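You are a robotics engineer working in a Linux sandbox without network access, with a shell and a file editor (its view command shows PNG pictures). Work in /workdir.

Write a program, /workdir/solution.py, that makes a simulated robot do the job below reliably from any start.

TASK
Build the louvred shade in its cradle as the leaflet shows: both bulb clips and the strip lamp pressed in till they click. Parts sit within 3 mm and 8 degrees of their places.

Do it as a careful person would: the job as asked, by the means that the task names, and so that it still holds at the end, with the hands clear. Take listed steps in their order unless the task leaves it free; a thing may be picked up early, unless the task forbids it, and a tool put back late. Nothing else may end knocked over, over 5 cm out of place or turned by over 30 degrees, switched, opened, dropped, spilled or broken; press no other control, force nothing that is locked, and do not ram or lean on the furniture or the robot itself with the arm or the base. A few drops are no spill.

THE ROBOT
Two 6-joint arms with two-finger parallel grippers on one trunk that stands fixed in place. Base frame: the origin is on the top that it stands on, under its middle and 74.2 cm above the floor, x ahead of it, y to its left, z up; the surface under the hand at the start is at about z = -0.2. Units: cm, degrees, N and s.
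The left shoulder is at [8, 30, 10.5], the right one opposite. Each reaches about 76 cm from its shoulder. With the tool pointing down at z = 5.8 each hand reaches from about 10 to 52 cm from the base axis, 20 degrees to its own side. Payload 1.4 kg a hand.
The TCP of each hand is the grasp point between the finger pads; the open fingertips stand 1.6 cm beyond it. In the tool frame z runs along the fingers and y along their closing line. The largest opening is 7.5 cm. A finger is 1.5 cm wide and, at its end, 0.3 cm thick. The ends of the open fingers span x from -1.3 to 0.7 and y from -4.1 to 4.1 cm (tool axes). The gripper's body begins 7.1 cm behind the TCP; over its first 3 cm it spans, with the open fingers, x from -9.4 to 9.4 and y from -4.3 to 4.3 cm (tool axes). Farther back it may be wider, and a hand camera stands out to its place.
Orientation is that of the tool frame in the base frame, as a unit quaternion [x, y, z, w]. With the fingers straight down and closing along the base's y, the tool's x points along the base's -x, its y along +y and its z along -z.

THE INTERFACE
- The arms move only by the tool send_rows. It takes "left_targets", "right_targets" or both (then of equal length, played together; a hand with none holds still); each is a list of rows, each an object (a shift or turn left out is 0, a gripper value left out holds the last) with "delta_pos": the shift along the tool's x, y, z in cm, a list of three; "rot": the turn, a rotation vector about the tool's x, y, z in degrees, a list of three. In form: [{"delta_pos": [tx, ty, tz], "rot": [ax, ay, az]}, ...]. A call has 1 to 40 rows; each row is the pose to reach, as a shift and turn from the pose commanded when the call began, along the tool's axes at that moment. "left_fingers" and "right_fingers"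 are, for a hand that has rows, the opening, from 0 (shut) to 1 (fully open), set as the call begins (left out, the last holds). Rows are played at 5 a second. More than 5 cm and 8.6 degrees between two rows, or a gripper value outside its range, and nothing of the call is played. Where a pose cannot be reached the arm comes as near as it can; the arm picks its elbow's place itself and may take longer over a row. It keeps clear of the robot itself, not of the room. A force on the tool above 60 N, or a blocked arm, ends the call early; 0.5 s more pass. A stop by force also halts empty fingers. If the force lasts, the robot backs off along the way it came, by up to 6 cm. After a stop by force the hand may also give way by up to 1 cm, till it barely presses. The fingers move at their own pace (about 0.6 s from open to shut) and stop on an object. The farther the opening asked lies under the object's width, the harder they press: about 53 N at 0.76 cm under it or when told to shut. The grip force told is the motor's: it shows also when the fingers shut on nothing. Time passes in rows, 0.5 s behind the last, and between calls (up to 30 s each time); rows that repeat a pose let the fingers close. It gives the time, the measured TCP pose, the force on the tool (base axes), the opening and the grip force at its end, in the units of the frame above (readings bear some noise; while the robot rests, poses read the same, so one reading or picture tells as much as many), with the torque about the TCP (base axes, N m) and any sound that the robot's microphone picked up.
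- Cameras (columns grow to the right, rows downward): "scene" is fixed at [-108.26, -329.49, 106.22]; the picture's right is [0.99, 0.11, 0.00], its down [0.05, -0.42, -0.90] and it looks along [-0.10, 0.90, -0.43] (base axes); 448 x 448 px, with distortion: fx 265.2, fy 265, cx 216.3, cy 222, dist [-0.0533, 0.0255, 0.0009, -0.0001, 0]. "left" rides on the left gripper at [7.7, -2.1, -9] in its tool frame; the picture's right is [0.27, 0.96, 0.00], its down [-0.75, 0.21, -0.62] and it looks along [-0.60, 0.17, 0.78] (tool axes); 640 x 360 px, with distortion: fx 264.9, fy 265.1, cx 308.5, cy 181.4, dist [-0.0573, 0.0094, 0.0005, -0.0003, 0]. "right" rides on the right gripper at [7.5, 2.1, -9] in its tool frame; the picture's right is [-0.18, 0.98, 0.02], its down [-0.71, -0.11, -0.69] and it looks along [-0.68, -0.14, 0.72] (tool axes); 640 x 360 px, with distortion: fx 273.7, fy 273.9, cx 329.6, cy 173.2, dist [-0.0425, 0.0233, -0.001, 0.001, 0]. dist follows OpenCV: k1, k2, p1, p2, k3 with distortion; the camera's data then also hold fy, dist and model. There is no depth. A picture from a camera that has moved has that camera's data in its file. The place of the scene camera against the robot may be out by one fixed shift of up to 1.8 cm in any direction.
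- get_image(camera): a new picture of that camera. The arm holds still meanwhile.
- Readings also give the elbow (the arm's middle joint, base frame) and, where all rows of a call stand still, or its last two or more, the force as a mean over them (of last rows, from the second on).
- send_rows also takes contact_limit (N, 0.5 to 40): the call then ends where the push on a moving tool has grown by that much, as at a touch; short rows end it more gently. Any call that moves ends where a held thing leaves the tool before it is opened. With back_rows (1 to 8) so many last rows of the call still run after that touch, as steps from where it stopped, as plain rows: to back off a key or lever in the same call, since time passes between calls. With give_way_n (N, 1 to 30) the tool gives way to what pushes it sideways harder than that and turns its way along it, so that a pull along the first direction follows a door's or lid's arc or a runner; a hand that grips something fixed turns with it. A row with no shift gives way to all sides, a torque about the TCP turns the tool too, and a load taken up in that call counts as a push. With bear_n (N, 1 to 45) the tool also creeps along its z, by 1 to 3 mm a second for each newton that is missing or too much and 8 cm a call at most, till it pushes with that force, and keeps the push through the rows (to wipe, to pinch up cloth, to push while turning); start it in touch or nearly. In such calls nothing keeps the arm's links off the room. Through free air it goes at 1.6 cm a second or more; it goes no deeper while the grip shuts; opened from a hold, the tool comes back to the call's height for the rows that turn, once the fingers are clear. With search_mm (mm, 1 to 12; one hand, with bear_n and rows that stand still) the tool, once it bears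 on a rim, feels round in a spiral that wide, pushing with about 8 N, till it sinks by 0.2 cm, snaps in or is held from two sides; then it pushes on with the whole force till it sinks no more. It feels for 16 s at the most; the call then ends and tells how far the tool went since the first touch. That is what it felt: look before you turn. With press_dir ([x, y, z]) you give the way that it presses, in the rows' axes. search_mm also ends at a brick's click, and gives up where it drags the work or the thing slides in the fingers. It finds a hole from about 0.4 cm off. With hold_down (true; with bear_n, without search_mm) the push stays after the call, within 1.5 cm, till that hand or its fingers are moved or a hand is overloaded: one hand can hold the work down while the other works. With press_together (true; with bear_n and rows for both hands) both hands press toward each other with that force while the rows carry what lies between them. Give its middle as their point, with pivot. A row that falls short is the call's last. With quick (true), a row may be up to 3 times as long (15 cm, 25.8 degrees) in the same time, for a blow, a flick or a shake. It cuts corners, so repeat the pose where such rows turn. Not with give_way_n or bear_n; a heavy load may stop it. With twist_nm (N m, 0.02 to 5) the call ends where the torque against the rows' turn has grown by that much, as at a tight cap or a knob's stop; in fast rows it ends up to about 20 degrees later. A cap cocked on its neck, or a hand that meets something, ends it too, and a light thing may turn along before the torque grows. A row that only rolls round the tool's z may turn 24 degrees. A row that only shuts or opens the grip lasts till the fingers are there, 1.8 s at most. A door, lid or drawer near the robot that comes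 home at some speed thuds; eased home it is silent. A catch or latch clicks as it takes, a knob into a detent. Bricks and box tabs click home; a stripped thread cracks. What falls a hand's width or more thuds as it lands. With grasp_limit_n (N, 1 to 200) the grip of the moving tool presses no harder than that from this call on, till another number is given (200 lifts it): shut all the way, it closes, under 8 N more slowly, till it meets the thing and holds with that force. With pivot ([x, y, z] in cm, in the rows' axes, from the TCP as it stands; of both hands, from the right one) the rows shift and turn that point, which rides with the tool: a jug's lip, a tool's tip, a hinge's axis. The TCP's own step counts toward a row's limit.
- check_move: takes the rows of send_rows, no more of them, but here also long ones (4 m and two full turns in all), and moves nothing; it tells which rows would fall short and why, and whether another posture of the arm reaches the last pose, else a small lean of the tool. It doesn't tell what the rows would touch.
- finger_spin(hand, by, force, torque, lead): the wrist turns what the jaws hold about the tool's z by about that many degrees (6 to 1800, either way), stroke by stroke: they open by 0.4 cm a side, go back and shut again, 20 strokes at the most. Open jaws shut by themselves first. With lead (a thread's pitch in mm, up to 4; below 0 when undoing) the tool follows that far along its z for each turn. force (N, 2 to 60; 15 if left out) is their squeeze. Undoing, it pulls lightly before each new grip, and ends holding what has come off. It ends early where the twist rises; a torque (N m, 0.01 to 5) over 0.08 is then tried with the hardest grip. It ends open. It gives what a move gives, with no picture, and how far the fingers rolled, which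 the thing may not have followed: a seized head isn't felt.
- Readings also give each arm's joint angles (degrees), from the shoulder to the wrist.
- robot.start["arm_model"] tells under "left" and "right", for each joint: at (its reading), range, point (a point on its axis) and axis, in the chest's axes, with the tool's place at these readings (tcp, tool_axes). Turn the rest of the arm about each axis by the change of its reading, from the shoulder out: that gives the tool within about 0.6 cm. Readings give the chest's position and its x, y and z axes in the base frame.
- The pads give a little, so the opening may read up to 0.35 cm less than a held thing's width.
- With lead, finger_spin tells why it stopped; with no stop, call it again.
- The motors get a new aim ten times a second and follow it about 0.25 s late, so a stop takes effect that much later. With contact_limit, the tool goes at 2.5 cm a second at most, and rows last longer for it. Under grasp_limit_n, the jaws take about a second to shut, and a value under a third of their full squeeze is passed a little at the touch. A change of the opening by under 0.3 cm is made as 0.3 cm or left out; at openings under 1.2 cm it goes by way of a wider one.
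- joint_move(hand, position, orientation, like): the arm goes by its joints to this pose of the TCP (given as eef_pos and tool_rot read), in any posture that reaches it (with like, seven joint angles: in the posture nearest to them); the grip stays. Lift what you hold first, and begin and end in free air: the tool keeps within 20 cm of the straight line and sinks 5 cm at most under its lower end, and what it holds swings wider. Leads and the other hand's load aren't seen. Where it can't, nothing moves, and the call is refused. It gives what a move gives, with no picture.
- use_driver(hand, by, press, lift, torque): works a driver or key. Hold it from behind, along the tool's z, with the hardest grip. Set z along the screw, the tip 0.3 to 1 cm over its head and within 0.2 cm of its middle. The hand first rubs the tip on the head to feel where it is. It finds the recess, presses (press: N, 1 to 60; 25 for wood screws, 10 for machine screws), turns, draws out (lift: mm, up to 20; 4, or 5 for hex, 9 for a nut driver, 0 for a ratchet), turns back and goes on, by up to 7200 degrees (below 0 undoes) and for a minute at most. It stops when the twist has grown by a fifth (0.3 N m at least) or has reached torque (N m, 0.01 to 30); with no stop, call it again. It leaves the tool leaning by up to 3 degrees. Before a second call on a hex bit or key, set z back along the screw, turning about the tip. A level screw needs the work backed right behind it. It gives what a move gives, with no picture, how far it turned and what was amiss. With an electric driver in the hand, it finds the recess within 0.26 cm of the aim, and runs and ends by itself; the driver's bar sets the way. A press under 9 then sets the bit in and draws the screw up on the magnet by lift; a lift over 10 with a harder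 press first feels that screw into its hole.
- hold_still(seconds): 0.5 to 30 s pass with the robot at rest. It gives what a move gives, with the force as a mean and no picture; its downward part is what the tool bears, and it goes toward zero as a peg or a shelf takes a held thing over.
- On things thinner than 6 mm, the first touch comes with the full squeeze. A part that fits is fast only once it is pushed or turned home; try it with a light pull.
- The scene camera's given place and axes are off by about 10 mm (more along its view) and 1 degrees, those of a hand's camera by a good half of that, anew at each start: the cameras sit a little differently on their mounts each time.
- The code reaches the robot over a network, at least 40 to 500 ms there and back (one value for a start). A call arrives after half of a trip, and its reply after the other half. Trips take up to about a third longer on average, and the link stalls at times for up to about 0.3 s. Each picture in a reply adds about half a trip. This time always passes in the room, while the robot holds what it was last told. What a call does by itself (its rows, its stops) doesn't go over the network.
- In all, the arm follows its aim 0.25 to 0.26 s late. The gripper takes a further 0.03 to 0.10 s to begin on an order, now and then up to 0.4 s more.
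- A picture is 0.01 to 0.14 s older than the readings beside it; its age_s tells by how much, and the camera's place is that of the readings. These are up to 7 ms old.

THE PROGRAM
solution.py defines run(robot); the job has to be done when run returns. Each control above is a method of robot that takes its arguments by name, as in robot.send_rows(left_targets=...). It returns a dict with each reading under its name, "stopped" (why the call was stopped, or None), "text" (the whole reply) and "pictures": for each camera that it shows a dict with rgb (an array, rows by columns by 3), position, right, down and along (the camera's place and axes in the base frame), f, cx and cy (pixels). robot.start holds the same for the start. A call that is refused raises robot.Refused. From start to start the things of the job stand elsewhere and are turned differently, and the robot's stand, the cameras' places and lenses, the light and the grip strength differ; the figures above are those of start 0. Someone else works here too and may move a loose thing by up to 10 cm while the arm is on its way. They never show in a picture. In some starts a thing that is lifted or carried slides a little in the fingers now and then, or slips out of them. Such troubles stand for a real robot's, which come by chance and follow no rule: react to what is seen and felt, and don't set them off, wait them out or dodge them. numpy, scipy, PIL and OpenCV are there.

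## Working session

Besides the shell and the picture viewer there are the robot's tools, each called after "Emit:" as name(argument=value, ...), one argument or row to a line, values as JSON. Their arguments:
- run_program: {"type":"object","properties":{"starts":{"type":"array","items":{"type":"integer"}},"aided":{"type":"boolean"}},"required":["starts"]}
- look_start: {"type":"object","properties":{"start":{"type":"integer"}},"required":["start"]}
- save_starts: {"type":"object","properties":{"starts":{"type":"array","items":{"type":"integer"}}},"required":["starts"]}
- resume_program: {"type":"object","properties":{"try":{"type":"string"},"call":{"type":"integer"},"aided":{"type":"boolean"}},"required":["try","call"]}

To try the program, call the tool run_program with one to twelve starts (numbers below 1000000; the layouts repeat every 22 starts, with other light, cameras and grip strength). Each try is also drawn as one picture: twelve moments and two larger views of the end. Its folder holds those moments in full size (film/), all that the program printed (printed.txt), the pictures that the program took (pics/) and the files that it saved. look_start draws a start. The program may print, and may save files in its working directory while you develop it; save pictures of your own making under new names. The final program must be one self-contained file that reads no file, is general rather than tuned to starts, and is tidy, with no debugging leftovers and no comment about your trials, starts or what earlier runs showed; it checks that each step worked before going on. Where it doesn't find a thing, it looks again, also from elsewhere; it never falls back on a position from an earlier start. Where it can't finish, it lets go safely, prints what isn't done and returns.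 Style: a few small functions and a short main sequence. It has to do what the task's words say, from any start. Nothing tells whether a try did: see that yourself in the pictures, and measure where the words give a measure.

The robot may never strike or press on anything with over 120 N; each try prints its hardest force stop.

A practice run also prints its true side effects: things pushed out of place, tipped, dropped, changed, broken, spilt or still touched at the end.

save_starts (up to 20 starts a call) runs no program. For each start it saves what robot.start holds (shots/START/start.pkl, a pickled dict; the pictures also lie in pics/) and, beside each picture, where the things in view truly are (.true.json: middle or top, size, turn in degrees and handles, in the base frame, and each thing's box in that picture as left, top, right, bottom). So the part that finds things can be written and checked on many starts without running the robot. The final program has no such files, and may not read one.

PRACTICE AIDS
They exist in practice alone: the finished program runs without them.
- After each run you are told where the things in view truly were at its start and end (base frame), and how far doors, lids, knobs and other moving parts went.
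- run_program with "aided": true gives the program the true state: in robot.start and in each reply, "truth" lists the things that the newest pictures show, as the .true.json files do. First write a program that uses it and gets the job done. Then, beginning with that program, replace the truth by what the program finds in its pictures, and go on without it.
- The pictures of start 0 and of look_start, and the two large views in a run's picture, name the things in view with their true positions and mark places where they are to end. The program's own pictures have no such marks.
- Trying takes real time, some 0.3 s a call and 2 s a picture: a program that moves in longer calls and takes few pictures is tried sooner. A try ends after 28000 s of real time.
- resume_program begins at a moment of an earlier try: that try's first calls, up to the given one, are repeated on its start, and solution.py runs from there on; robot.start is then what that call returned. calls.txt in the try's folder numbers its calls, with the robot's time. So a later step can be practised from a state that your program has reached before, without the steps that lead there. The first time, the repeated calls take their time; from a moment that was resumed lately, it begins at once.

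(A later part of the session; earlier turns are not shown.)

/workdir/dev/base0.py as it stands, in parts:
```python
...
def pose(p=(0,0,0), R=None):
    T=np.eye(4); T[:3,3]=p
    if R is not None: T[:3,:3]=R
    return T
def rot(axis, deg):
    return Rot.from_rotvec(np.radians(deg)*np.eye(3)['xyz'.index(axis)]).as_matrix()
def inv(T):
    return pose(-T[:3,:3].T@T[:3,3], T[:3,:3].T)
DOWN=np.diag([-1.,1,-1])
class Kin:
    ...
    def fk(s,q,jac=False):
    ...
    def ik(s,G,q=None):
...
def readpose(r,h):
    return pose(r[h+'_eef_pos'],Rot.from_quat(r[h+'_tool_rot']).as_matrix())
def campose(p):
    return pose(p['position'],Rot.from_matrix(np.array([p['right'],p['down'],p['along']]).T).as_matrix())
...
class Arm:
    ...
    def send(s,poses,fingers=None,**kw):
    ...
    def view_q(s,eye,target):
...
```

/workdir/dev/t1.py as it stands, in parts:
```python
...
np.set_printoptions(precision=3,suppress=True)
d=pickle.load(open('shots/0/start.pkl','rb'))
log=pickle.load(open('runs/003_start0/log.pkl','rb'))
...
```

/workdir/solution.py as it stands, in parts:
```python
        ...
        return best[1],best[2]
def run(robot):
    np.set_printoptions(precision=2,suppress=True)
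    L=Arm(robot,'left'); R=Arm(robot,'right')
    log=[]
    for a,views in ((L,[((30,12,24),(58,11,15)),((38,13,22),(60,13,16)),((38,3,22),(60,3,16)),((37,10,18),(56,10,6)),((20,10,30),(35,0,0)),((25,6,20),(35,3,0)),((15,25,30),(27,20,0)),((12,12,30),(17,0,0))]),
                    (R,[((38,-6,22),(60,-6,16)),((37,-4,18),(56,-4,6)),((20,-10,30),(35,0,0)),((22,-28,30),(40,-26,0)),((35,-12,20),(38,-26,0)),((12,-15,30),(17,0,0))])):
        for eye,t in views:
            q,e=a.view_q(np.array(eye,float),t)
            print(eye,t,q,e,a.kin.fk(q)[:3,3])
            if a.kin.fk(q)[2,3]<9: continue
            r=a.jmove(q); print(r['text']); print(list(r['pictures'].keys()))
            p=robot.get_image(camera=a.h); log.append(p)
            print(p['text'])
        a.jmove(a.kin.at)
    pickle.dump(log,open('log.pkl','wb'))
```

```bash
cd /workdir && cat > dev/plan1.py <<'EOF'
import sys; sys.path.insert(0,'dev')
from base0 import *
class Rb: start=pickle.load(open('shots/0/start.pkl','rb'))
np.set_printoptions(precision=1,suppress=True)
rng=np.random.default_rng(0)
body=np.array([[0,4,1.6],[0,-4,1.6],[9.4,4,-7],[9.4,-4,-7],[-5,5,-7],[-5,-5,-7]])
def height(p):
    x,y=p[:2]
    h=3.
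    if x>47: h=max(h,4+(x-47)*2.5)
    if 26<x and -35<y<-17: h=max(h,9.5)
    if 14<x<42 and 3<y<38: h=max(h,8.0)
    if 26<x and -20<y<20: h=max(h,6.5)
    return h
def sample(a,target,n,dist,spread):
    out=[]
    while len(out)<n:
        t=np.array(target)+rng.uniform(-1,1,3)*spread
        R=Rot.from_rotvec(np.r_[rng.uniform(-1,1,2)*0.75,0]).as_matrix()@rot('z',rng.uniform(-180,180))@DOWN
        C=pose((0,0,0),R)@a.X
        ray=C[:3,:3]@np.array([rng.uniform(-.3,.3),rng.uniform(-.35,-.1),1]); ray/=np.linalg.norm(ray)
        eye=t-ray*rng.uniform(*dist)
        G=pose(eye-C[:3,3],R)
        if any(p[2]<height(p) for p in body@R.T+G[:3,3]): continue
        if G[0,3]<14: continue
        q,e=a.kin.ik(G)
        if e>0.05 or abs(q[6])>112 or q[4]>86 or q[3]<15 or q[3]>135: continue
        out.append(q)
    return out
def order(qs,q):
    out=[];qs=list(qs)
    while qs:
        i=np.argmin([np.abs(x-q).sum() for x in qs]); q=qs.pop(i); out.append(q)
    return out
L=Arm(Rb,'left'); R=Arm(Rb,'right')
ql=sample(L,(27,20,2),8,(20,30),(3,3,0))+sample(L,(34,30,3),6,(10,17),(1,1,0))+sample(L,(20,11,3),6,(10,17),(1,1,0))+sample(L,(36,2,1),12,(16,30),(3,8,0))+sample(L,(47,10,2),4,(12,20),(1,2,0))+sample(L,(18,-2,0),5,(12,20),(1,2,0))
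qr=sample(R,(41,-26,2),9,(15,28),(5,1,0))+sample(R,(32,-26,3),5,(12,18),(1,1,0))+sample(R,(24,-29.7,.6),8,(10,13),(0,0,0))+sample(R,(36,-4,1),12,(16,30),(3,8,0))+sample(R,(48,-7,2),4,(12,20),(1,2,0))+sample(R,(20,-14,0),6,(12,24),(1,5,0))
plan={'left':[q.round(1).tolist() for q in order(ql,L.kin.at)],'right':[q.round(1).tolist() for q in order(qr,R.kin.at)]}
open('dev/s2.py','w').write('PLAN='+repr(plan)+'''
def run(robot):
    A={h:Arm(robot,h) for h in ('left','right')}
    log=[]
    def snap(a,tag):
        p=robot.get_image(camera=a.h)
        log.append(dict(h=a.h,tag=tag,pic=p['pictures'][a.h],truth=p.get('truth'),r={k:v for k,v in a.r.items() if k not in('truth','text')},cmd=a.cmd))
    def up(a,q):
        T=a.kin.fk(q); T[2,3]=max(T[2,3],14); return a.kin.ik(T,q)[0]
    def go(a,q):
        q0=a.kin.ik(a.cmd,a.q)[0]; W=[q0,up(a,q0),up(a,q),q]; P=[]
        for u,v in zip(W,W[1:]):
            n=int(max(1,np.abs(v-u).sum()/6)); P+=[a.kin.fk(u+(v-u)*k/n) for k in range(1,n+1)]
        a.send(P+[P[-1]]*2)
        if a.r['stopped']: print('STOP',a.r['text'])
    for h,a in A.items():
        for q in PLAN[h]:
            go(a,np.array(q)); snap(a,'view')
        s=1 if h=='left' else -1
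        go(a,a.view_q(np.array([38,8*s,22.]),(60,5*s,16))[0])
        for f in (1,.75,.5,.25,.1,0,1):
            a.send([a.cmd]*4,fingers=f); snap(a,'finger')
        go(a,a.kin.at)
    L,R=A['left'],A['right']
    go(L,L.view_q(np.array([30,22,22.]),(30,-10,16))[0])
    for yaw in (0,60,120,-60):
        go(R,R.kin.ik(pose([30,-10,12],rot('z',yaw)@DOWN))[0]); L.r=R.r; snap(L,'hand')
    pickle.dump(log,open('log.pkl','wb'))
''')
EOF
time python3 dev/plan1.py && cat dev/base0.py dev/s2.py > solution.py
```

```text
Still running in the background as job /tmp/bash_jobs.1000/815079066683 (pid 1209).
```

Emit:
run_program(
  starts=[0],
  aided=true,
)

```text
start 0: the program ran to its end; ended at 65 s after 30 calls; force stops 0; side effects: none; picture: runs/004_start0/film.png
truly, at the start (base frame, cm): slotted trough middle [27.1, 20.4, 2.5], turned 53.0 degrees; brass louvre middle [34.6, -26.3, 1.6], turned 5.0 degrees; brass louvre middle [37.6, -26.0, 1.6], turned 5.0 degrees; brass louvre middle [40.6, -25.8, 1.6], turned 5.0 degrees; brass louvre middle [43.5, -25.5, 1.6], turned 5.0 degrees; brass louvre middle [46.4, -25.3, 1.6], turned 5.0 degrees; brass louvre middle [49.2, -25.1, 1.6], turned 5.0 degrees; walnut end cheek middle [31.7, -26.5, 3.4], turned 5.0 degrees; walnut end cheek middle [52.2, -24.8, 3.4], turned 5.0 degrees; bulb clip middle [39.5, -36.1, 0.6], turned 39.0 degrees; strip lamp middle [47.8, 1.9, 1.9], turned -85.0 degrees; dimmer packet middle [29.0, -39.8, 1.1], turned -47.0 degrees; white spares box inner wall middle [41.5, -52.7, -0.1], turned to 0.0 degrees (shut 90.0, open 0.0); white spares box wall top middle [40.6, -55.2, -0.1], turned to 0.0 degrees (shut 90.0, open 0.0); white spares box front wall middle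 [39.7, -57.7, -0.1], turned to -0.0 degrees (shut 90.0, open 0.0); leaflet middle [61.2, 3.8, 13.0], turned -85.0 degrees
truly, at the end (base frame, cm): slotted trough middle [27.1, 20.4, 2.5], turned 53.0 degrees; reflector strip middle [19.5, -10.9, 0.4], turned 101.0 degrees; brass louvre middle [34.6, -26.3, 1.6], turned 5.0 degrees; brass louvre middle [37.6, -26.0, 1.6], turned 5.0 degrees; brass louvre middle [40.6, -25.8, 1.6], turned 5.0 degrees; brass louvre middle [43.5, -25.5, 1.6], turned 5.0 degrees; brass louvre middle [46.4, -25.3, 1.6], turned 5.0 degrees; brass louvre middle [49.2, -25.1, 1.6], turned 5.0 degrees; walnut end cheek middle [31.7, -26.5, 3.4], turned 5.0 degrees; walnut end cheek middle [52.2, -24.8, 3.4], turned 5.0 degrees; bulb clip middle [24.0, -29.7, 0.6], turned 148.0 degrees; bulb clip middle [39.5, -36.1, 0.6], turned 39.0 degrees; strip lamp middle [47.8, 1.9, 1.9], turned -85.0 degrees; dimmer packet middle [29.0, -39.8, 1.1], turned -47.0 degrees; white spares box inner wall middle [41.5, -52.7, -0.1], turned to 0.0 degrees (shut 90.0, open 0.0); white spares box wall top middle [40.6, -55.2, -0.1], turned to 0.0 degrees (shut 90.0, open 0.0)
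truly, parts that move: white spares box inner wall turns from 90 (shut) to 0 (open) degrees: 0 at the start, 0 to 0 on the way, 0 at the end; white spares box wall top turns from 90 (shut) to 0 (open) degrees: 0 at the start, 0 to 0 on the way, 0 at the end; white spares box front wall turns from 90 (shut) to 0 (open) degrees: -0 at the start, -0 to -0 on the way, -0 at the end; white spares box left front ear turns from 90 (shut) to 0 (open) degrees: -0 at the start, -0 to -0 on the way, -0 at the end; white spares box right front ear turns from 90 (shut) to 0 (open) degrees: -0 at the start, -0 to -0 on the way, -0 at the end; white spares box right side turns from 90 (shut) to 0 (open) degrees: 0 at the start, 0 to 0 on the way, 0 at the end; white spares box left side turns from 90 (shut) to 0 (open) degrees: 0 at the start, 0 to 0 on the way, 0 at the end
3]
left_tool_rot: [-0.004, 1.0, -0.014, -0.012]
left_wrist_force: [-6.7, -0.5, -2.2]
left_ft_torque: [-0.07, 0.07, 0.05]
left_finger_gap: 7.49
left_grip_force: 0.1
left_joint angles: [1.1, 23.8, 0.0, 78.1, 79.6, 88.3, 1.6]
left_elbow: [18.6, 29.7, 34.69]
right_eef_pos: [27.86, -27.26, 18.88]
right_tool_rot: [0.409, 0.819, 0.397, -0.067]
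right_wrist_force: [4.4, -2.5, 2.0]
right_ft_torque: [-0.1, 0.02, -0.04]
right_finger_gap: 7.49
right_grip_force: 0.0
right_joint angles: [-28.9, -3.0, 0.0, 110.0, 85.7, 43.9, 18.8]
right_elbow: [6.59, -30.29, 36.9]
right joints allow a turn about the tool's z of: [40.0, -120.0]
chest position: [0.01, -0.0, 10.5]
chest axes: [[1.0, 0.0, 0.0], [0.0, 1.0, 0.0], [0.0, 0.0, 1.0]]
[]
taken
(35, -12, 20) (38, -26, 0) [10.47 25.2   0.   82.63 84.88 83.71 62.01] 0.0009867551830786466 [ 35.67 -18.74  10.13]
clock: 54.2
left_eef_pos: [38.85, 28.76, 11.63]
left_tool_rot: [-0.004, 1.0, -0.014, -0.012]
left_wrist_force: [-6.1, -0.1, -2.9]
left_ft_torque: [-0.05, 0.06, 0.02]
left_finger_gap: 7.49
left_grip_force: 0.0
left_joint angles: [1.1, 23.8, 0.0, 78.1, 79.6, 88.3, 1.6]
left_elbow: [18.6, 29.7, 34.69]
right_eef_pos: [34.81, -18.79, 10.6]
right_tool_rot: [0.43, 0.893, -0.015, -0.13]
right_wrist_force: [-5.3, -1.3, -2.0]
right_ft_torque: [-0.01, 0.07, 0.1]
right_finger_gap: 7.49
right_grip_force: 0.1
right_joint angles: [10.2, 23.7, 0.0, 84.1, 85.4, 82.7, 60.9]
right_elbow: [18.41, -27.79, 34.69]
right joints allow a turn about the tool's z of: [50.0, -190.0]
chest position: [0.01, -0.0, 10.5]
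chest axes: [[1.0, 0.0, 0.0], [0.0, 1.0, 0.0], [0.0, 0.0, 1.0]]
[]
taken
(12, -15, 30) (17, 0, 0) [ 31.43  -3.48   0.   112.2   88.    42.12  18.64] 0.08771075013765235 [ 13.16 -10.07  19.1 ]
clock: 59.8
left_eef_pos: [38.85, 28.76, 11.63]
left_tool_rot: [-0.004, 1.0, -0.014, -0.012]
left_wrist_force: [-6.6, -0.8, -2.2]
left_ft_torque: [0.0, 0.04, 0.06]
left_finger_gap: 7.49
left_grip_force: 0.0
left_joint angles: [1.1, 23.8, 0.0, 78.1, 79.6, 88.3, 1.6]
left_elbow: [18.6, 29.7, 34.69]
right_eef_pos: [13.86, -10.0, 18.66]
right_tool_rot: [-0.033, 0.912, 0.296, -0.282]
right_wrist_force: [3.1, 0.4, 0.3]
right_ft_torque: [-0.05, -0.09, 0.0]
right_finger_gap: 7.49
right_grip_force: 0.1
right_joint angles: [31.2, -2.7, 0.0, 111.4, 87.0, 43.8, 20.2]
right_elbow: [6.59, -29.59, 36.9]
right joints allow a turn about the tool's z of: [10.0, -60.0]
chest position: [0.01, -0.0, 10.5]
chest axes: [[1.0, 0.0, 0.0], [0.0, 1.0, 0.0], [0.0, 0.0, 1.0]]
[]
taken
```

```bash
kill -- -$(cat /tmp/bash_jobs.1000/815079066683/pid); cd /workdir && cat > dev/t1.py <<'EOF'
import sys; sys.path.insert(0,'dev')
from base0 import *
np.set_printoptions(precision=2,suppress=True,linewidth=200)
for s in range(0,20,2):
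  d=pickle.load(open(f'shots/{s}/start.pkl','rb'))
  for h in ['left','right']:
    m=d['arm_model'][h]; P=np.array(m['point']); A=np.array(m['axis']); q=m['at']
    z=np.array(m['tool_axes'][2]); tcp=np.array(m['tcp'])
    W=P[5]+A[5]*((P[6]-P[5])@A[5])
    f=P[4]-P[3]
    X=inv(readpose(d,h))@campose(d['pictures'][h]); p=d['pictures'][h]
    print(s,h,P[0],d['chest position'],np.array([np.linalg.norm(P[1][:2]-P[0][:2]),np.linalg.norm(P[3]-P[1]),np.linalg.norm(f),np.degrees(np.arctan2(np.hypot(*f[:2]),f[2]))-q[1]-q[3],np.linalg.norm(W-P[4]),np.linalg.norm(tcp-W),np.linalg.norm(np.cross(tcp-W,z))]),X[:3,3],X[:3,2],p['f'],p['cx'],p['cy'],d[h+'_eef_pos'])
EOF
python3 dev/t1.py
```

```text
0 left [ 6.   30.   -4.09] [0.01, -0.0, 10.5] [  2.    26.41  25.23 -13.75   7.4   17.2    4.4 ] [ 7.65 -2.21 -8.89] [-0.6   0.17  0.78] 264.9 308.5 181.4 [39.59, 29.26, 11.34]
0 right [  6.   -30.    -4.09] [0.01, -0.0, 10.5] [  2.    26.4   25.23 -13.77   7.41  17.2    4.4 ] [ 7.63  2.22 -8.96] [-0.68 -0.14  0.72] 273.7 329.6 173.2 [39.91, -29.38, 12.1]
2 left [ 6.   30.   -4.09] [-0.01, -0.01, 10.5] [  2.    26.4   25.23 -13.77   7.4   17.2    4.4 ] [ 7.57 -1.79 -8.7 ] [-0.65  0.18  0.74] 308.0 321.4 173.3 [39.86, 29.29, 11.51]
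2 right [  6.   -30.    -4.09] [-0.01, -0.01, 10.5] [  2.    26.4   25.22 -13.77   7.39  17.2    4.4 ] [ 8.29  1.97 -9.  ] [-0.66 -0.18  0.73] 322.6 326.5 175.3 [39.83, -29.37, 12.11]
4 left [ 6.   30.   -4.09] [0.0, 0.0, 10.51] [  2.    26.41  25.22 -13.76   7.4   17.2    4.4 ] [ 7.45 -1.97 -8.92] [-0.62  0.07  0.78] 253.4 314.8 185.1 [39.72, 29.32, 11.24]
4 right [  6.   -30.    -4.09] [0.0, 0.0, 10.51] [  2.    26.41  25.22 -13.76   7.4   17.2    4.4 ] [ 8.31  1.18 -9.02] [-0.67 -0.17  0.73] 295.2 336.6 180.9 [39.79, -29.27, 12.09]
6 left [ 6.   30.   -4.09] [0.01, -0.0, 10.51] [  2.    26.4   25.22 -13.76   7.4   17.2    4.4 ] [ 7.74 -1.91 -8.73] [-0.64  0.19  0.74] 302.3 326.9 184.4 [39.7, 29.31, 10.67]
6 right [  6.   -30.    -4.09] [0.01, -0.0, 10.51] [  2.    26.4   25.22 -13.77   7.4   17.21   4.4 ] [ 8.3   1.68 -8.82] [-0.64 -0.17  0.75] 264.0 327.3 181.7 [39.87, -29.42, 12.02]
8 left [ 6.   30.   -4.09] [0.02, -0.01, 10.5] [  2.    26.41  25.22 -13.76   7.4   17.2    4.4 ] [ 8.41 -1.25 -9.16] [-0.64  0.06  0.77] 301.1 313.2 181.6 [39.79, 29.27, 11.22]
8 right [  6.   -30.    -4.09] [0.02, -0.01, 10.5] [  2.    26.4   25.22 -13.77   7.4   17.2    4.4 ] [ 7.99  1.57 -9.27] [-0.6  -0.14  0.79] 293.7 300.8 181.9 [39.74, -29.25, 12.07]
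10 left [ 6.   30.   -4.09] [0.02, 0.01, 10.49] [  2.    26.4   25.23 -13.76   7.4   17.2    4.4 ] [ 8.07 -1.46 -9.2 ] [-0.59  0.18  0.78] 267.1 330.2 174.1 [39.8, 29.36, 11.26]
10 right [  6.   -30.    -4.09] [0.02, 0.01, 10.49] [  2.    26.41  25.22 -13.77   7.41  17.2    4.4 ] [ 8.46  1.73 -9.01] [-0.7  -0.12  0.7 ] 257.6 316.0 186.7 [39.86, -29.29, 12.12]
12 left [ 6.   30.   -4.09] [-0.01, 0.01, 10.51] [  2.    26.4   25.22 -13.75   7.39  17.21   4.41] [ 7.38 -1.87 -8.98] [-0.69  0.17  0.71] 276.5 339.2 177.6 [39.82, 29.3, 11.28]
12 right [  6.   -30.    -4.09] [-0.01, 0.01, 10.51] [  2.    26.41  25.22 -13.76   7.4   17.2    4.39] [ 8.36  1.95 -8.97] [-0.65 -0.12  0.75] 301.7 327.6 178.2 [39.74, -29.35, 12.09]
14 left [ 6.   30.   -4.09] [-0.0, -0.0, 10.5] [  2.    26.4   25.22 -13.77   7.41  17.2    4.4 ] [ 7.62 -2.3  -8.97] [-0.67  0.07  0.74] 262.2 336.7 184.6 [39.8, 29.26, 11.2]
14 right [  6.   -30.    -4.09] [-0.0, -0.0, 10.5] [  2.    26.4   25.23 -13.77   7.4   17.21   4.41] [ 7.6   0.92 -8.78] [-0.62 -0.16  0.77] 245.6 339.2 182.4 [39.74, -29.37, 12.06]
16 left [ 6.   30.   -4.09] [-0.0, -0.01, 10.5] [  2.    26.4   25.23 -13.76   7.4   17.2    4.4 ] [ 8.04 -2.13 -9.07] [-0.71  0.11  0.7 ] 325.2 317.5 177.4 [39.78, 29.3, 11.28]
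16 right [  6.   -30.    -4.09] [-0.0, -0.01, 10.5] [  2.    26.41  25.22 -13.75   7.4   17.2    4.4 ] [ 7.82  2.33 -9.2 ] [-0.58 -0.08  0.81] 265.3 319.3 186.2 [39.76, -29.39, 12.17]
18 left [ 6.   30.   -4.09] [0.01, -0.01, 10.48] [  2.    26.4   25.23 -13.75   7.4   17.2    4.4 ] [ 7.83 -1.16 -8.97] [-0.7   0.1   0.71] 265.4 321.3 174.2 [39.82, 29.28, 11.27]
18 right [  6.   -30.    -4.09] [0.01, -0.01, 10.48] [  2.    26.41  25.22 -13.75   7.4   17.2    4.4 ] [ 8.55  1.57 -9.28] [-0.64 -0.1   0.76] 290.1 319.8 179.7 [39.86, -29.36, 12.1]
```

```bash
cd /workdir && cat > dev/base0.py <<'EOF'
import numpy as np, cv2, pickle, time
from scipy.spatial.transform import Rotation as Rot
from scipy.optimize import least_squares

def pose(p=(0,0,0), R=None):
    T=np.eye(4); T[:3,3]=p
    if R is not None: T[:3,:3]=R
    return T
def rot(axis, deg):
    return cv2.Rodrigues(np.radians(deg)*np.eye(3)['xyz'.index(axis)])[0]
def inv(T):
    return pose(-T[:3,:3].T@T[:3,3], T[:3,:3].T)
DOWN=np.diag([-1.,1,-1])
class Kin:
    def __init__(s,h):
        s.s=1 if h=='right' else -1; s.base=np.array([6,-30*s.s,10.5])
        s.lo=np.array([-148,-88,2,-88,-88,-118.]); s.hi=np.array([148,118,175,88,88,118.])
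    def canon(s,j): return np.array([s.s*j[0],j[1],j[3],j[4],s.s*(j[5]-90),s.s*j[6]])
    def frames(s,q):
        F=[pose(s.base,rot('z',q[0]))]
        for p,ax,a in (((2,0,0),'y',q[1]),((0,0,26.4),'y',q[2]-13.76),((0,0,25.224),'y',q[3]+13.76),((0,0,7.4),'x',q[4]),((0,0,0),'z',q[5]),((4.4,0,16.63),'z',0)):
            F.append(F[-1]@pose(p,rot(ax,a)))
        return F
    def fk(s,q): return s.frames(q)[-1]
    def jac(s,q):
        F=s.frames(q); A=np.array([f[:3,k] for f,k in zip(F,(2,1,1,1,0,2))]); P=np.array([f[:3,3] for f in F[:6]])
        return np.vstack([np.cross(A,F[-1][:3,3]-P).T,A.T])
    def ik(s,G,q=None):
        W=G[:3,3]-G[:3,:3]@[4.4,0,16.63]-s.base
        a=np.degrees(np.arctan2(W[1],W[0])); M=rot('z',-a)@G[:3,:3]
        p=np.arctan2(M[0,2],M[2,2])%(2*np.pi); b=-np.arcsin(M[1,2]); c=np.arctan2(M[1,0],M[1,1])
        r,z=np.hypot(W[0],W[1])-2-7.4*np.sin(p),W[2]-7.4*np.cos(p)
        ce=(r*r+z*z-26.4**2-25.224**2)/(2*26.4*25.224); e=np.arccos(np.clip(ce,-1,1))
        u=np.arctan2(r,z)-np.arctan2(25.224*np.sin(e),26.4+25.224*np.cos(e))
        q=np.array([a,*np.degrees([u,e,p-u-e,b,c])])+[0,0,13.76,-13.76,0,0]
        qc=np.clip(q,s.lo,s.hi)
        return qc,np.abs(q-qc).sum()+max(0,ce-1)*100
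def readpose(r,h):
    return pose(r[h+'_eef_pos'],Rot.from_quat(r[h+'_tool_rot']).as_matrix())
def campose(p):
    return pose(p['position'],Rot.from_matrix(np.array([p['right'],p['down'],p['along']]).T).as_matrix())
class Arm:
    def __init__(s,robot,h):
        s.robot=robot; s.h=h; r=robot.start
        s.kin=Kin(h)
        s.cmd=readpose(r,h); s.q=s.kin.canon(r[h+'_joint angles']); s.kin.at=s.q; s.X=inv(s.cmd)@campose(r['pictures'][h]); s.r=r
    def send(s,poses,fingers=None,**kw):
        for i in range(0,len(poses),40):
            rows=[]
            for P in poses[i:i+40]:
                D=inv(s.cmd)@P
                rows.append({'delta_pos':D[:3,3].tolist(),'rot':Rot.from_matrix(D[:3,:3]).as_rotvec(degrees=True).tolist()})
            a={s.h+'_targets':rows}
            if fingers is not None: a[s.h+'_fingers']=fingers
            s.r=s.robot.send_rows(**a,**kw); s.cmd=P
        s.q=s.kin.canon(s.r[s.h+'_joint angles'])
        return s.r
    def jmove(s,q1):
        q0=s.kin.ik(s.cmd,s.q)[0]
        n=int(max(2,np.abs(q1-q0).sum()/7))
        return s.send([s.kin.fk(q0+(q1-q0)*k/n) for k in range(1,n+1)])
    def view_q(s,eye,target):
        z=np.array(target,float)-eye; z/=np.linalg.norm(z); best=None
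        x=np.cross(z,[1,0.01,0.02]); x/=np.linalg.norm(x)
        R=np.array([x,np.cross(z,x),z]).T
        for a in range(0,360,15):
            G=pose(eye,R@rot('z',a))@inv(s.X)
            q,e=s.kin.ik(G)
            c=e*100+np.abs(q-s.kin.at).sum()
            if best is None or c<best[0]: best=(c,q,e)
        return best[1],best[2]
EOF
cat > dev/t1.py <<'EOF'
import sys; sys.path.insert(0,'dev')
from base0 import *
np.set_printoptions(precision=2,suppress=True,linewidth=200)
d=pickle.load(open(f'shots/0/start.pkl','rb'))
for h in ['left','right']:
    k=Kin(h); print(k.canon(d[h+'_joint angles']),k.ik(readpose(d,h)))
k=Kin('right')
print(k.ik(pose([27.86, -27.26, 18.88],Rot.from_quat([0.409, 0.819, 0.397, -0.067]).as_matrix())),k.canon([-28.9, -3.0, 0.0, 110.0, 85.7, 43.9, 18.8]))
print(k.ik(pose([34.81, -18.79, 10.6],Rot.from_quat([0.43, 0.893, -0.015, -0.13]).as_matrix())),k.canon([10.2, 23.7, 0.0, 84.1, 85.4, 82.7, 60.9]))
EOF
python3 dev/t1.py
python3 - <<'EOF'
s=open('/workdir/dev/plan1.py').read()
s=s.replace("    while len(out)<n:\n","    tries=0\n    while len(out)<n:\n        tries+=1\n        if tries%3000==0: dist=(dist[0]+1,dist[1]+1); print(target,dist)\n")
s=s.replace("abs(q[6])>112 or q[4]>86 or q[3]<15 or q[3]>135","abs(q[5])>112 or q[3]>86 or q[2]<30 or q[2]>135")
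s=s.replace("[-5,5,-7],[-5,-5,-7]","[-9.4,5,-7],[-9.4,-5,-7]")
open('/workdir/dev/plan1.py','w').write(s)
EOF
timeout 200 python3 dev/plan1.py && cat dev/base0.py dev/s2.py > solution.py
```

```text
[-0.7 24.9 77.  78.9  0.9 -1. ] (array([-0.67, 24.79, 77.05, 78.83,  0.93, -1.01]), np.float64(0.0))
[ 0.6 25.9 73.7 81.3 -0.7  1. ] (array([ 0.57, 26.03, 73.59, 81.4 , -0.7 ,  1.02]), np.float64(0.0))
(array([-28.92,  -2.96, 109.99,  85.7 , -46.14,  18.71]), np.float64(0.0)) [-28.9  -3.  110.   85.7 -46.1  18.8]
(array([10.21, 23.69, 84.1 , 85.39, -7.31, 60.79]), np.float64(0.0)) [10.2 23.7 84.1 85.4 -7.3 60.9]
(34, 30, 3) (11, 18)
(20, 11, 3) (11, 18)
(32, -26, 3) (13, 19)
(32, -26, 3) (14, 20)
(24, -29.7, 0.6) (11, 14)
(24, -29.7, 0.6) (12, 15)
(24, -29.7, 0.6) (13, 16)
```

Emit:
run_program(
  starts=[0],
  aided=true,
)

```text
start 0: the program ran to its end; ended at 496 s after 213 calls; force stops 0; side effects: none; picture: runs/005_start0/film.png
truly, at the start (base frame, cm): slotted trough middle [27.1, 20.4, 2.5], turned 53.0 degrees; brass louvre middle [34.6, -26.3, 1.6], turned 5.0 degrees; brass louvre middle [37.6, -26.0, 1.6], turned 5.0 degrees; brass louvre middle [40.6, -25.8, 1.6], turned 5.0 degrees; brass louvre middle [43.5, -25.5, 1.6], turned 5.0 degrees; brass louvre middle [46.4, -25.3, 1.6], turned 5.0 degrees; brass louvre middle [49.2, -25.1, 1.6], turned 5.0 degrees; walnut end cheek middle [31.7, -26.5, 3.4], turned 5.0 degrees; walnut end cheek middle [52.2, -24.8, 3.4], turned 5.0 degrees; bulb clip middle [39.5, -36.1, 0.6], turned 39.0 degrees; strip lamp middle [47.8, 1.9, 1.9], turned -85.0 degrees; dimmer packet middle [29.0, -39.8, 1.1], turned -47.0 degrees; white spares box inner wall middle [41.5, -52.7, -0.1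], turned to 0.0 degrees (shut 90.0, open 0.0); white spares box wall top middle [40.6, -55.2, -0.1], turned to 0.0 degrees (shut 90.0, open 0.0); white spares box front wall middle [39.7, -57.7, -0.1], turned to -0.0 degrees (shut 90.0, open 0.0); leaflet middle [61.2, 3.8, 13.0], turned -85.0 degrees
truly, at the end (base frame, cm): slotted trough middle [27.1, 20.4, 2.5], turned 53.0 degrees; reflector strip middle [19.5, -10.9, 0.4], turned 101.0 degrees; brass louvre middle [34.6, -26.3, 1.6], turned 5.0 degrees; brass louvre middle [37.6, -26.0, 1.6], turned 5.0 degrees; brass louvre middle [40.6, -25.8, 1.6], turned 5.0 degrees; brass louvre middle [43.5, -25.5, 1.6], turned 5.0 degrees; brass louvre middle [46.4, -25.3, 1.6], turned 5.0 degrees; brass louvre middle [49.2, -25.1, 1.6], turned 5.0 degrees; walnut end cheek middle [31.7, -26.5, 3.4], turned 5.0 degrees; walnut end cheek middle [52.2, -24.8, 3.4], turned 5.0 degrees; bulb clip middle [24.0, -29.7, 0.6], turned 148.0 degrees; bulb clip middle [39.5, -36.1, 0.6], turned 39.0 degrees; strip lamp middle [47.8, 1.9, 1.9], turned -85.0 degrees; dimmer packet middle [29.0, -39.8, 1.1], turned -47.0 degrees; leaflet middle [61.2, 3.8, 13.0], turned -85.0 degrees; white spares box right front ear middle [27.6, -52.9, -0.1], turned to -0.0 degrees (shut 90.0, open 0.0)
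truly, parts that move: white spares box inner wall turns from 90 (shut) to 0 (open) degrees: 0 at the start, 0 to 0 on the way, 0 at the end; white spares box wall top turns from 90 (shut) to 0 (open) degrees: 0 at the start, 0 to 0 on the way, 0 at the end; white spares box front wall turns from 90 (shut) to 0 (open) degrees: -0 at the start, -0 to -0 on the way, -0 at the end; white spares box left front ear turns from 90 (shut) to 0 (open) degrees: -0 at the start, -0 to -0 on the way, -0 at the end; white spares box right front ear turns from 90 (shut) to 0 (open) degrees: -0 at the start, -0 to -0 on the way, -0 at the end; white spares box right side turns from 90 (shut) to 0 (open) degrees: 0 at the start, 0 to 0 on the way, 0 at the end; white spares box right back ear turns from 90 (shut) to 0 (open) degrees: 0 at the start, 0 to 0 on the way, 0 at the end; white spares box left side turns from 90 (shut) to 0 (open) degrees: 0 at the start, 0 to 0 on the way, 0 at the end
```

```bash
cd /workdir; ls runs; ls runs/005_start0/pics/*.png | wc -l
```

```text
002_start1
003_start0
004_start0
005_start0
106
```

```bash
cd /workdir && cat > dev/show.py <<'EOF'
import numpy as np, cv2
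def bright(rgb,g=0.6):
    return (255*(rgb/255.)**g).astype(np.uint8)
def montage(ims,out,cols=4,sc=1.0,labels=None,flip=True):
    T=[]
    for i,im in enumerate(ims):
        if flip: im=im[::-1,::-1]
        im=np.ascontiguousarray(cv2.resize(np.ascontiguousarray(im),None,fx=sc,fy=sc,interpolation=cv2.INTER_AREA if sc<1 else cv2.INTER_CUBIC))
        cv2.putText(im,str(labels[i] if labels is not None else i),(3,14),0,0.5,(255,255,0),1)
        T.append(im)
    h=max(t.shape[0] for t in T); w=max(t.shape[1] for t in T)
    W=np.zeros((h*((len(T)+cols-1)//cols),w*cols,3),np.uint8)
    for i,t in enumerate(T): W[i//cols*h:i//cols*h+t.shape[0],i%cols*w:i%cols*w+t.shape[1]]=t
    cv2.imwrite(out,W[...,::-1])
EOF
cat > dev/t1.py <<'EOF'
import sys; sys.path.insert(0,'dev')
from base0 import *; from show import *
log=pickle.load(open('runs/005_start0/log.pkl','rb'))
montage([bright(e['pic']['rgb']) for e in log[:48]],'pics/m.png',6,0.42)
montage([bright(e['pic']['rgb']) for e in log[48:]],'pics/m2.png',6,0.42,range(48,200))
EOF
python3 dev/t1.py
```

```text
(no output)
```

View /workdir/pics/m.png

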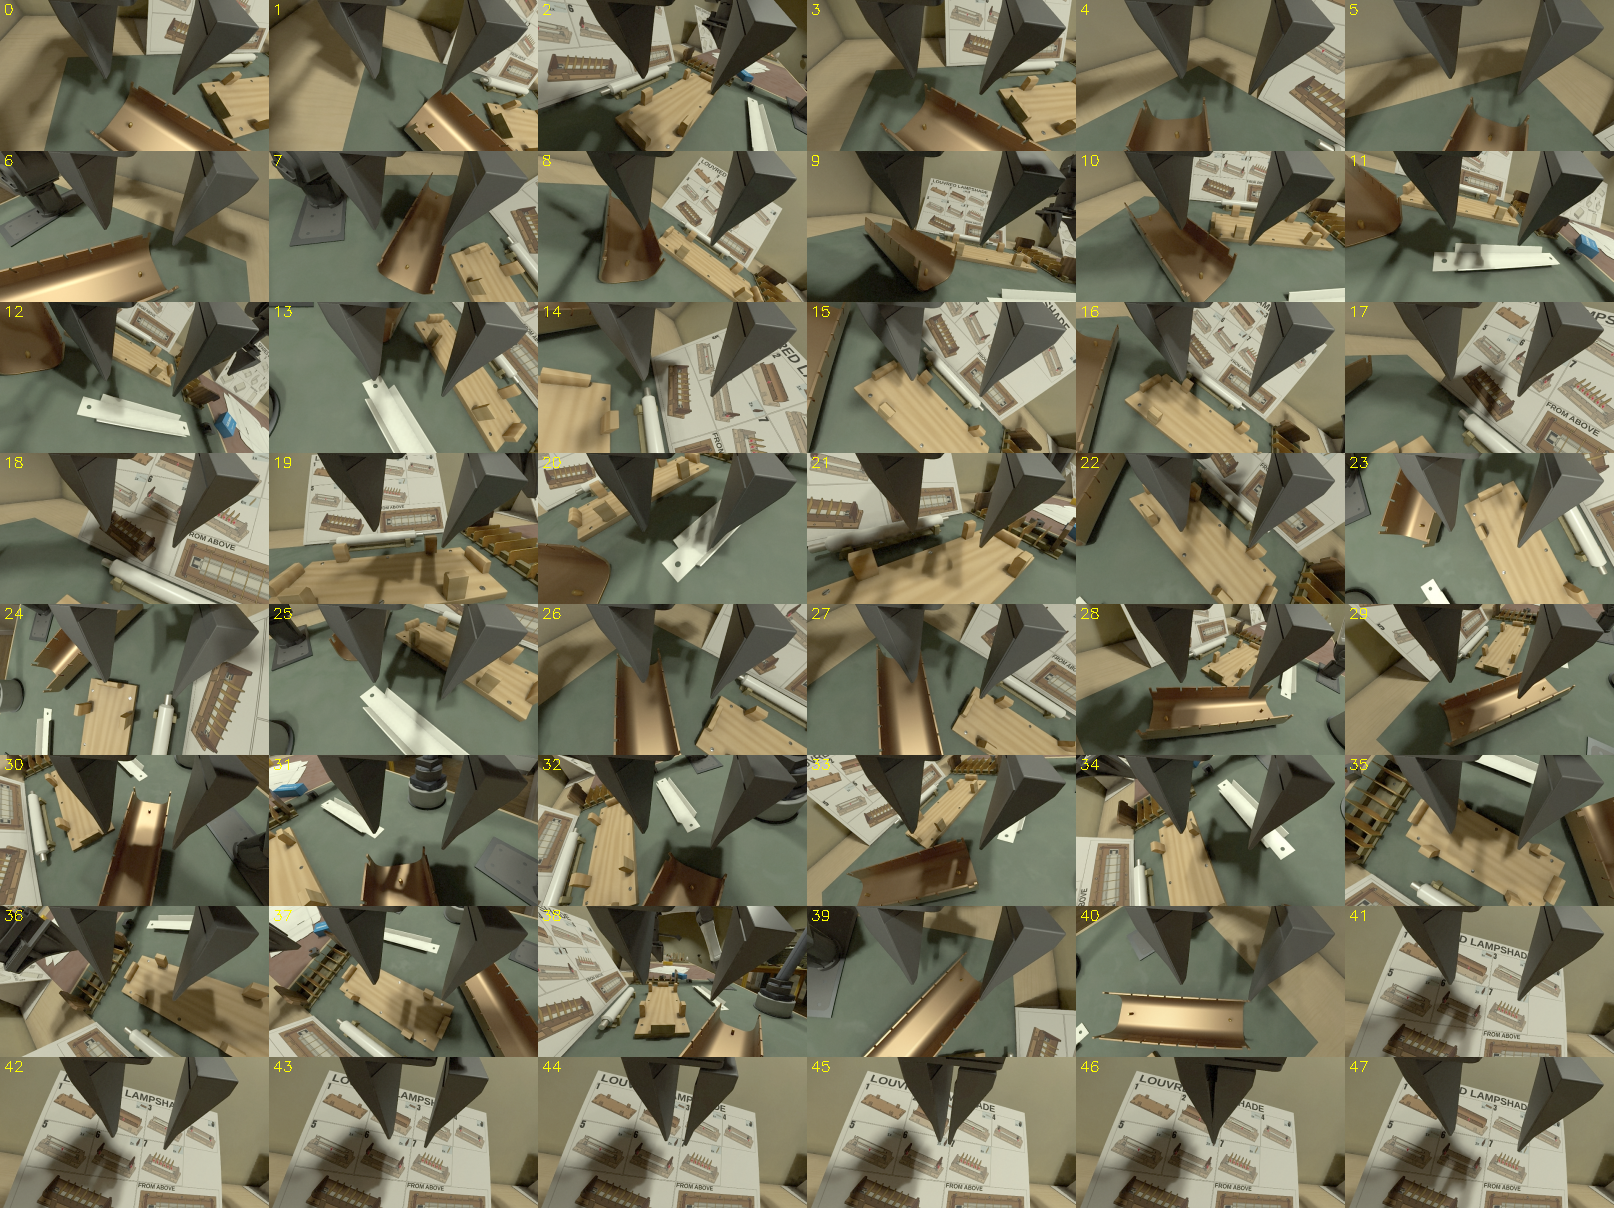

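View /workdir/pics/m2.png

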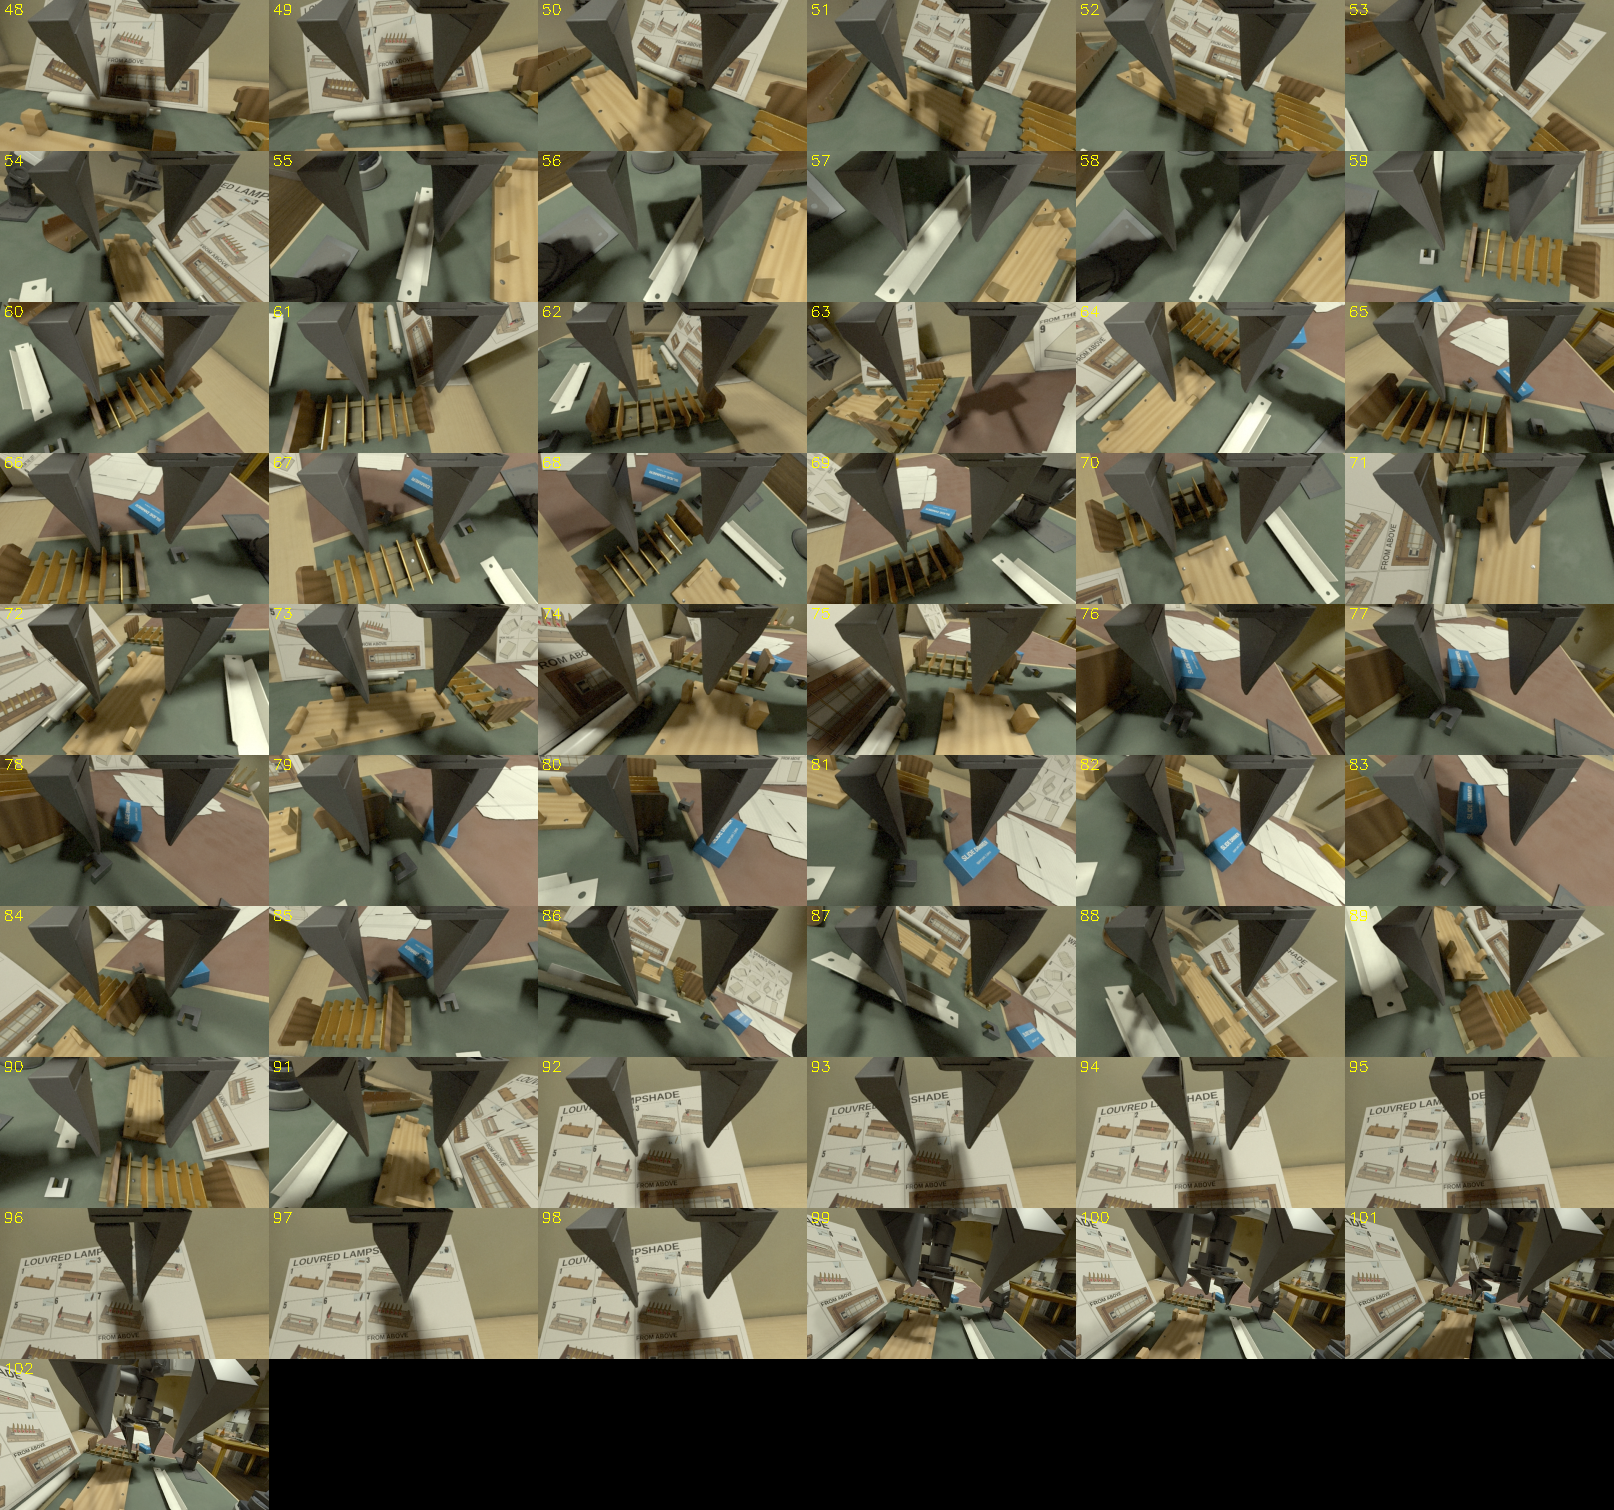

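```bash
cd /workdir && cat > dev/t1.py <<'EOF'
import sys; sys.path.insert(0,'dev')
from base0 import *; from show import *
np.set_printoptions(precision=2,suppress=True,linewidth=200)
log=pickle.load(open('runs/005_start0/log.pkl','rb'))
def crop(i,x,y,w,h,z):
    im=bright(log[i]['pic']['rgb'],0.5)[::-1,::-1]
    return cv2.resize(np.ascontiguousarray(im[y:y+h,x:x+w]),None,fx=z,fy=z,interpolation=cv2.INTER_CUBIC)
montage([crop(77,185,225,110,90,4.5),crop(79,260,220,110,90,4.5),crop(80,235,225,110,90,4.5),crop(90,80,265,110,90,4.5),crop(76,180,225,110,90,4.5),crop(85,370,185,110,90,4.5),
 crop(4,120,210,220,150,2.25),crop(9,130,140,240,200,2.05),crop(31,200,200,220,160,2.25),
 crop(74,260,40,330,200,1.5),crop(100,190,0,260,210,1.9),crop(99,190,0,260,210,1.9)],'pics/m.png',3,1,flip=False)
for h in ('left','right'):
    k=Kin(h); E=[];T=[]
    for e in log:
        if e['h']!=h or e['tag']!='view': continue
        q=k.canon(e['r'][h+'_joint angles']); qc=k.ik(e['cmd'])[0]
        J=k.jac(q); J[:3]/=100
        tau=J.T@np.r_[e['r'][h+'_wrist_force'],e['r'][h+'_ft_torque']]
        E.append(qc-q);T.append(tau)
    E=np.array(E);T=np.array(T)
    print(np.c_[E,T][:14])
    print('k Nm/rad',[np.polyfit(np.radians(E[:,j]),T[:,j],1).round(2) for j in range(6)])
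print(log[3]['r'].keys())
EOF
python3 dev/t1.py
```

```text
[[ 0.4  -1.    0.3  -0.5   1.1   0.8   0.17 -0.39 -1.49 -1.06 -0.08 -0.01]
 [ 0.5   0.9   1.1  -0.7   1.1   0.6  -0.29 -0.43 -0.28  0.15  0.15 -0.11]
 [-0.3  -1.1   0.9  -1.   -0.8  -0.8   0.27 -0.67 -1.98 -1.29  0.03  0.19]
 [ 0.6  -1.2   0.9  -0.7  -0.6  -0.7  -0.14 -0.26 -1.13 -0.74  0.14  0.1 ]
 [ 0.6   0.9   0.7  -0.6  -0.7  -0.9  -0.21 -0.64 -0.51  0.07  0.19  0.02]
 [ 0.5  -1.1   1.3  -0.8  -0.1  -1.1  -0.43 -0.29 -1.2  -0.76  0.34 -0.13]
 [ 0.1  -1.    1.   -0.8   0.9  -0.9   0.11 -0.51 -1.7  -0.99  0.04 -0.11]
 [-0.9  -0.8   0.9  -0.8   0.6   0.1   0.42 -0.48 -1.48 -0.7  -0.11 -0.21]
 [-0.5   0.2   1.   -1.1  -1.1   0.8   0.04 -0.59 -1.03 -0.35  0.03 -0.1 ]
 [-0.3   0.9   0.7  -0.9  -1.2  -0.8   0.16 -0.26 -0.54 -0.03 -0.26  0.09]
 [ 0.4   0.5   0.9  -0.7   0.6   0.5  -0.3  -0.31 -0.61 -0.17  0.22 -0.14]
 [-0.3   0.8   1.2  -1.4  -0.6  -0.4   0.11 -0.79 -0.57  0.07  0.01  0.05]
 [ 0.5   0.    0.8  -1.    0.8  -0.6  -0.2  -0.33 -0.91 -0.51  0.09 -0.07]
 [ 0.5   0.8   0.9  -1.   -0.7  -0.8  -0.41 -1.02 -1.2  -0.35  0.37  0.02]]
k Nm/rad [array([-19.59,   0.06]), array([-8.6, -0.5]), array([-43.23,  -0.53]), array([-7.88, -0.7 ]), array([-0.2 ,  0.03]), array([-2.05, -0.03])]
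[[-0.    0.9   0.4  -0.9   0.6   0.6   0.64 -1.06 -1.18 -0.5  -0.24 -0.01]
 [-0.3   0.8   0.9  -1.2  -0.6   0.9  -0.11 -0.68 -0.71 -0.27  0.07 -0.01]
 [-0.3  -1.    0.7  -0.8   0.5  -0.7   0.23 -0.75 -1.5  -0.83 -0.17  0.02]
 [ 0.2  -1.3   0.9  -1.    0.5   0.5  -0.12 -0.43 -1.61 -1.08  0.1  -0.15]
 [ 0.4  -1.    0.8  -1.    0.8   0.9  -0.27 -0.34 -1.27 -0.82  0.2  -0.13]
 [ 0.3  -1.2   0.7  -1.    0.8  -0.9   0.05 -0.5  -1.89 -1.25  0.09 -0.03]
 [ 0.3   0.9  -1.1   0.9  -0.8  -1.   -0.77  0.75  1.95  1.17  0.23  0.13]
 [ 0.2   0.2   1.   -1.   -0.5  -0.9  -0.08 -0.27 -0.31  0.24  0.17  0.05]
 [ 0.4   0.8   0.6  -0.9   0.9  -0.4  -0.3  -0.21 -0.1   0.31  0.25  0.01]
 [ 0.3   0.8   0.6  -0.6   0.9   0.7   0.01 -0.41 -0.34  0.33  0.26 -0.06]
 [ 0.3   0.9   0.3  -1.   -0.7   0.7  -0.13 -0.12  0.16  0.45  0.2  -0.08]
 [-0.2  -1.    0.9  -0.9   1.1  -0.6   0.67 -0.05 -0.92 -0.49  0.02 -0.08]
 [-0.5   1.   -1.    0.1  -0.8   0.4  -0.08  0.16  1.25  0.99 -0.15  0.13]
 [ 0.5   1.1  -0.8  -1.    1.2  -0.8  -1.06  0.82  1.93  1.33 -0.19  0.32]]
k Nm/rad [array([-30.03,  -0.05]), array([ 3.59, -0.28]), array([-63.6 ,   0.09]), array([22.99,  0.18]), array([1.66, 0.02]), array([-1.32,  0.02])]
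dict_keys(['stopped', 'clock', 'left_eef_pos', 'left_tool_rot', 'left_wrist_force', 'left_mean force', 'left_ft_torque', 'left_finger_gap', 'left_grip_force', 'left_joint angles', 'left_elbow', 'right_eef_pos', 'right_tool_rot', 'right_wrist_force', 'right_mean force', 'right_ft_torque', 'right_finger_gap', 'right_grip_force', 'right_joint angles', 'right_elbow', "left joints allow a turn about the tool's z of", 'chest position', 'chest axes', 'pictures'])
```

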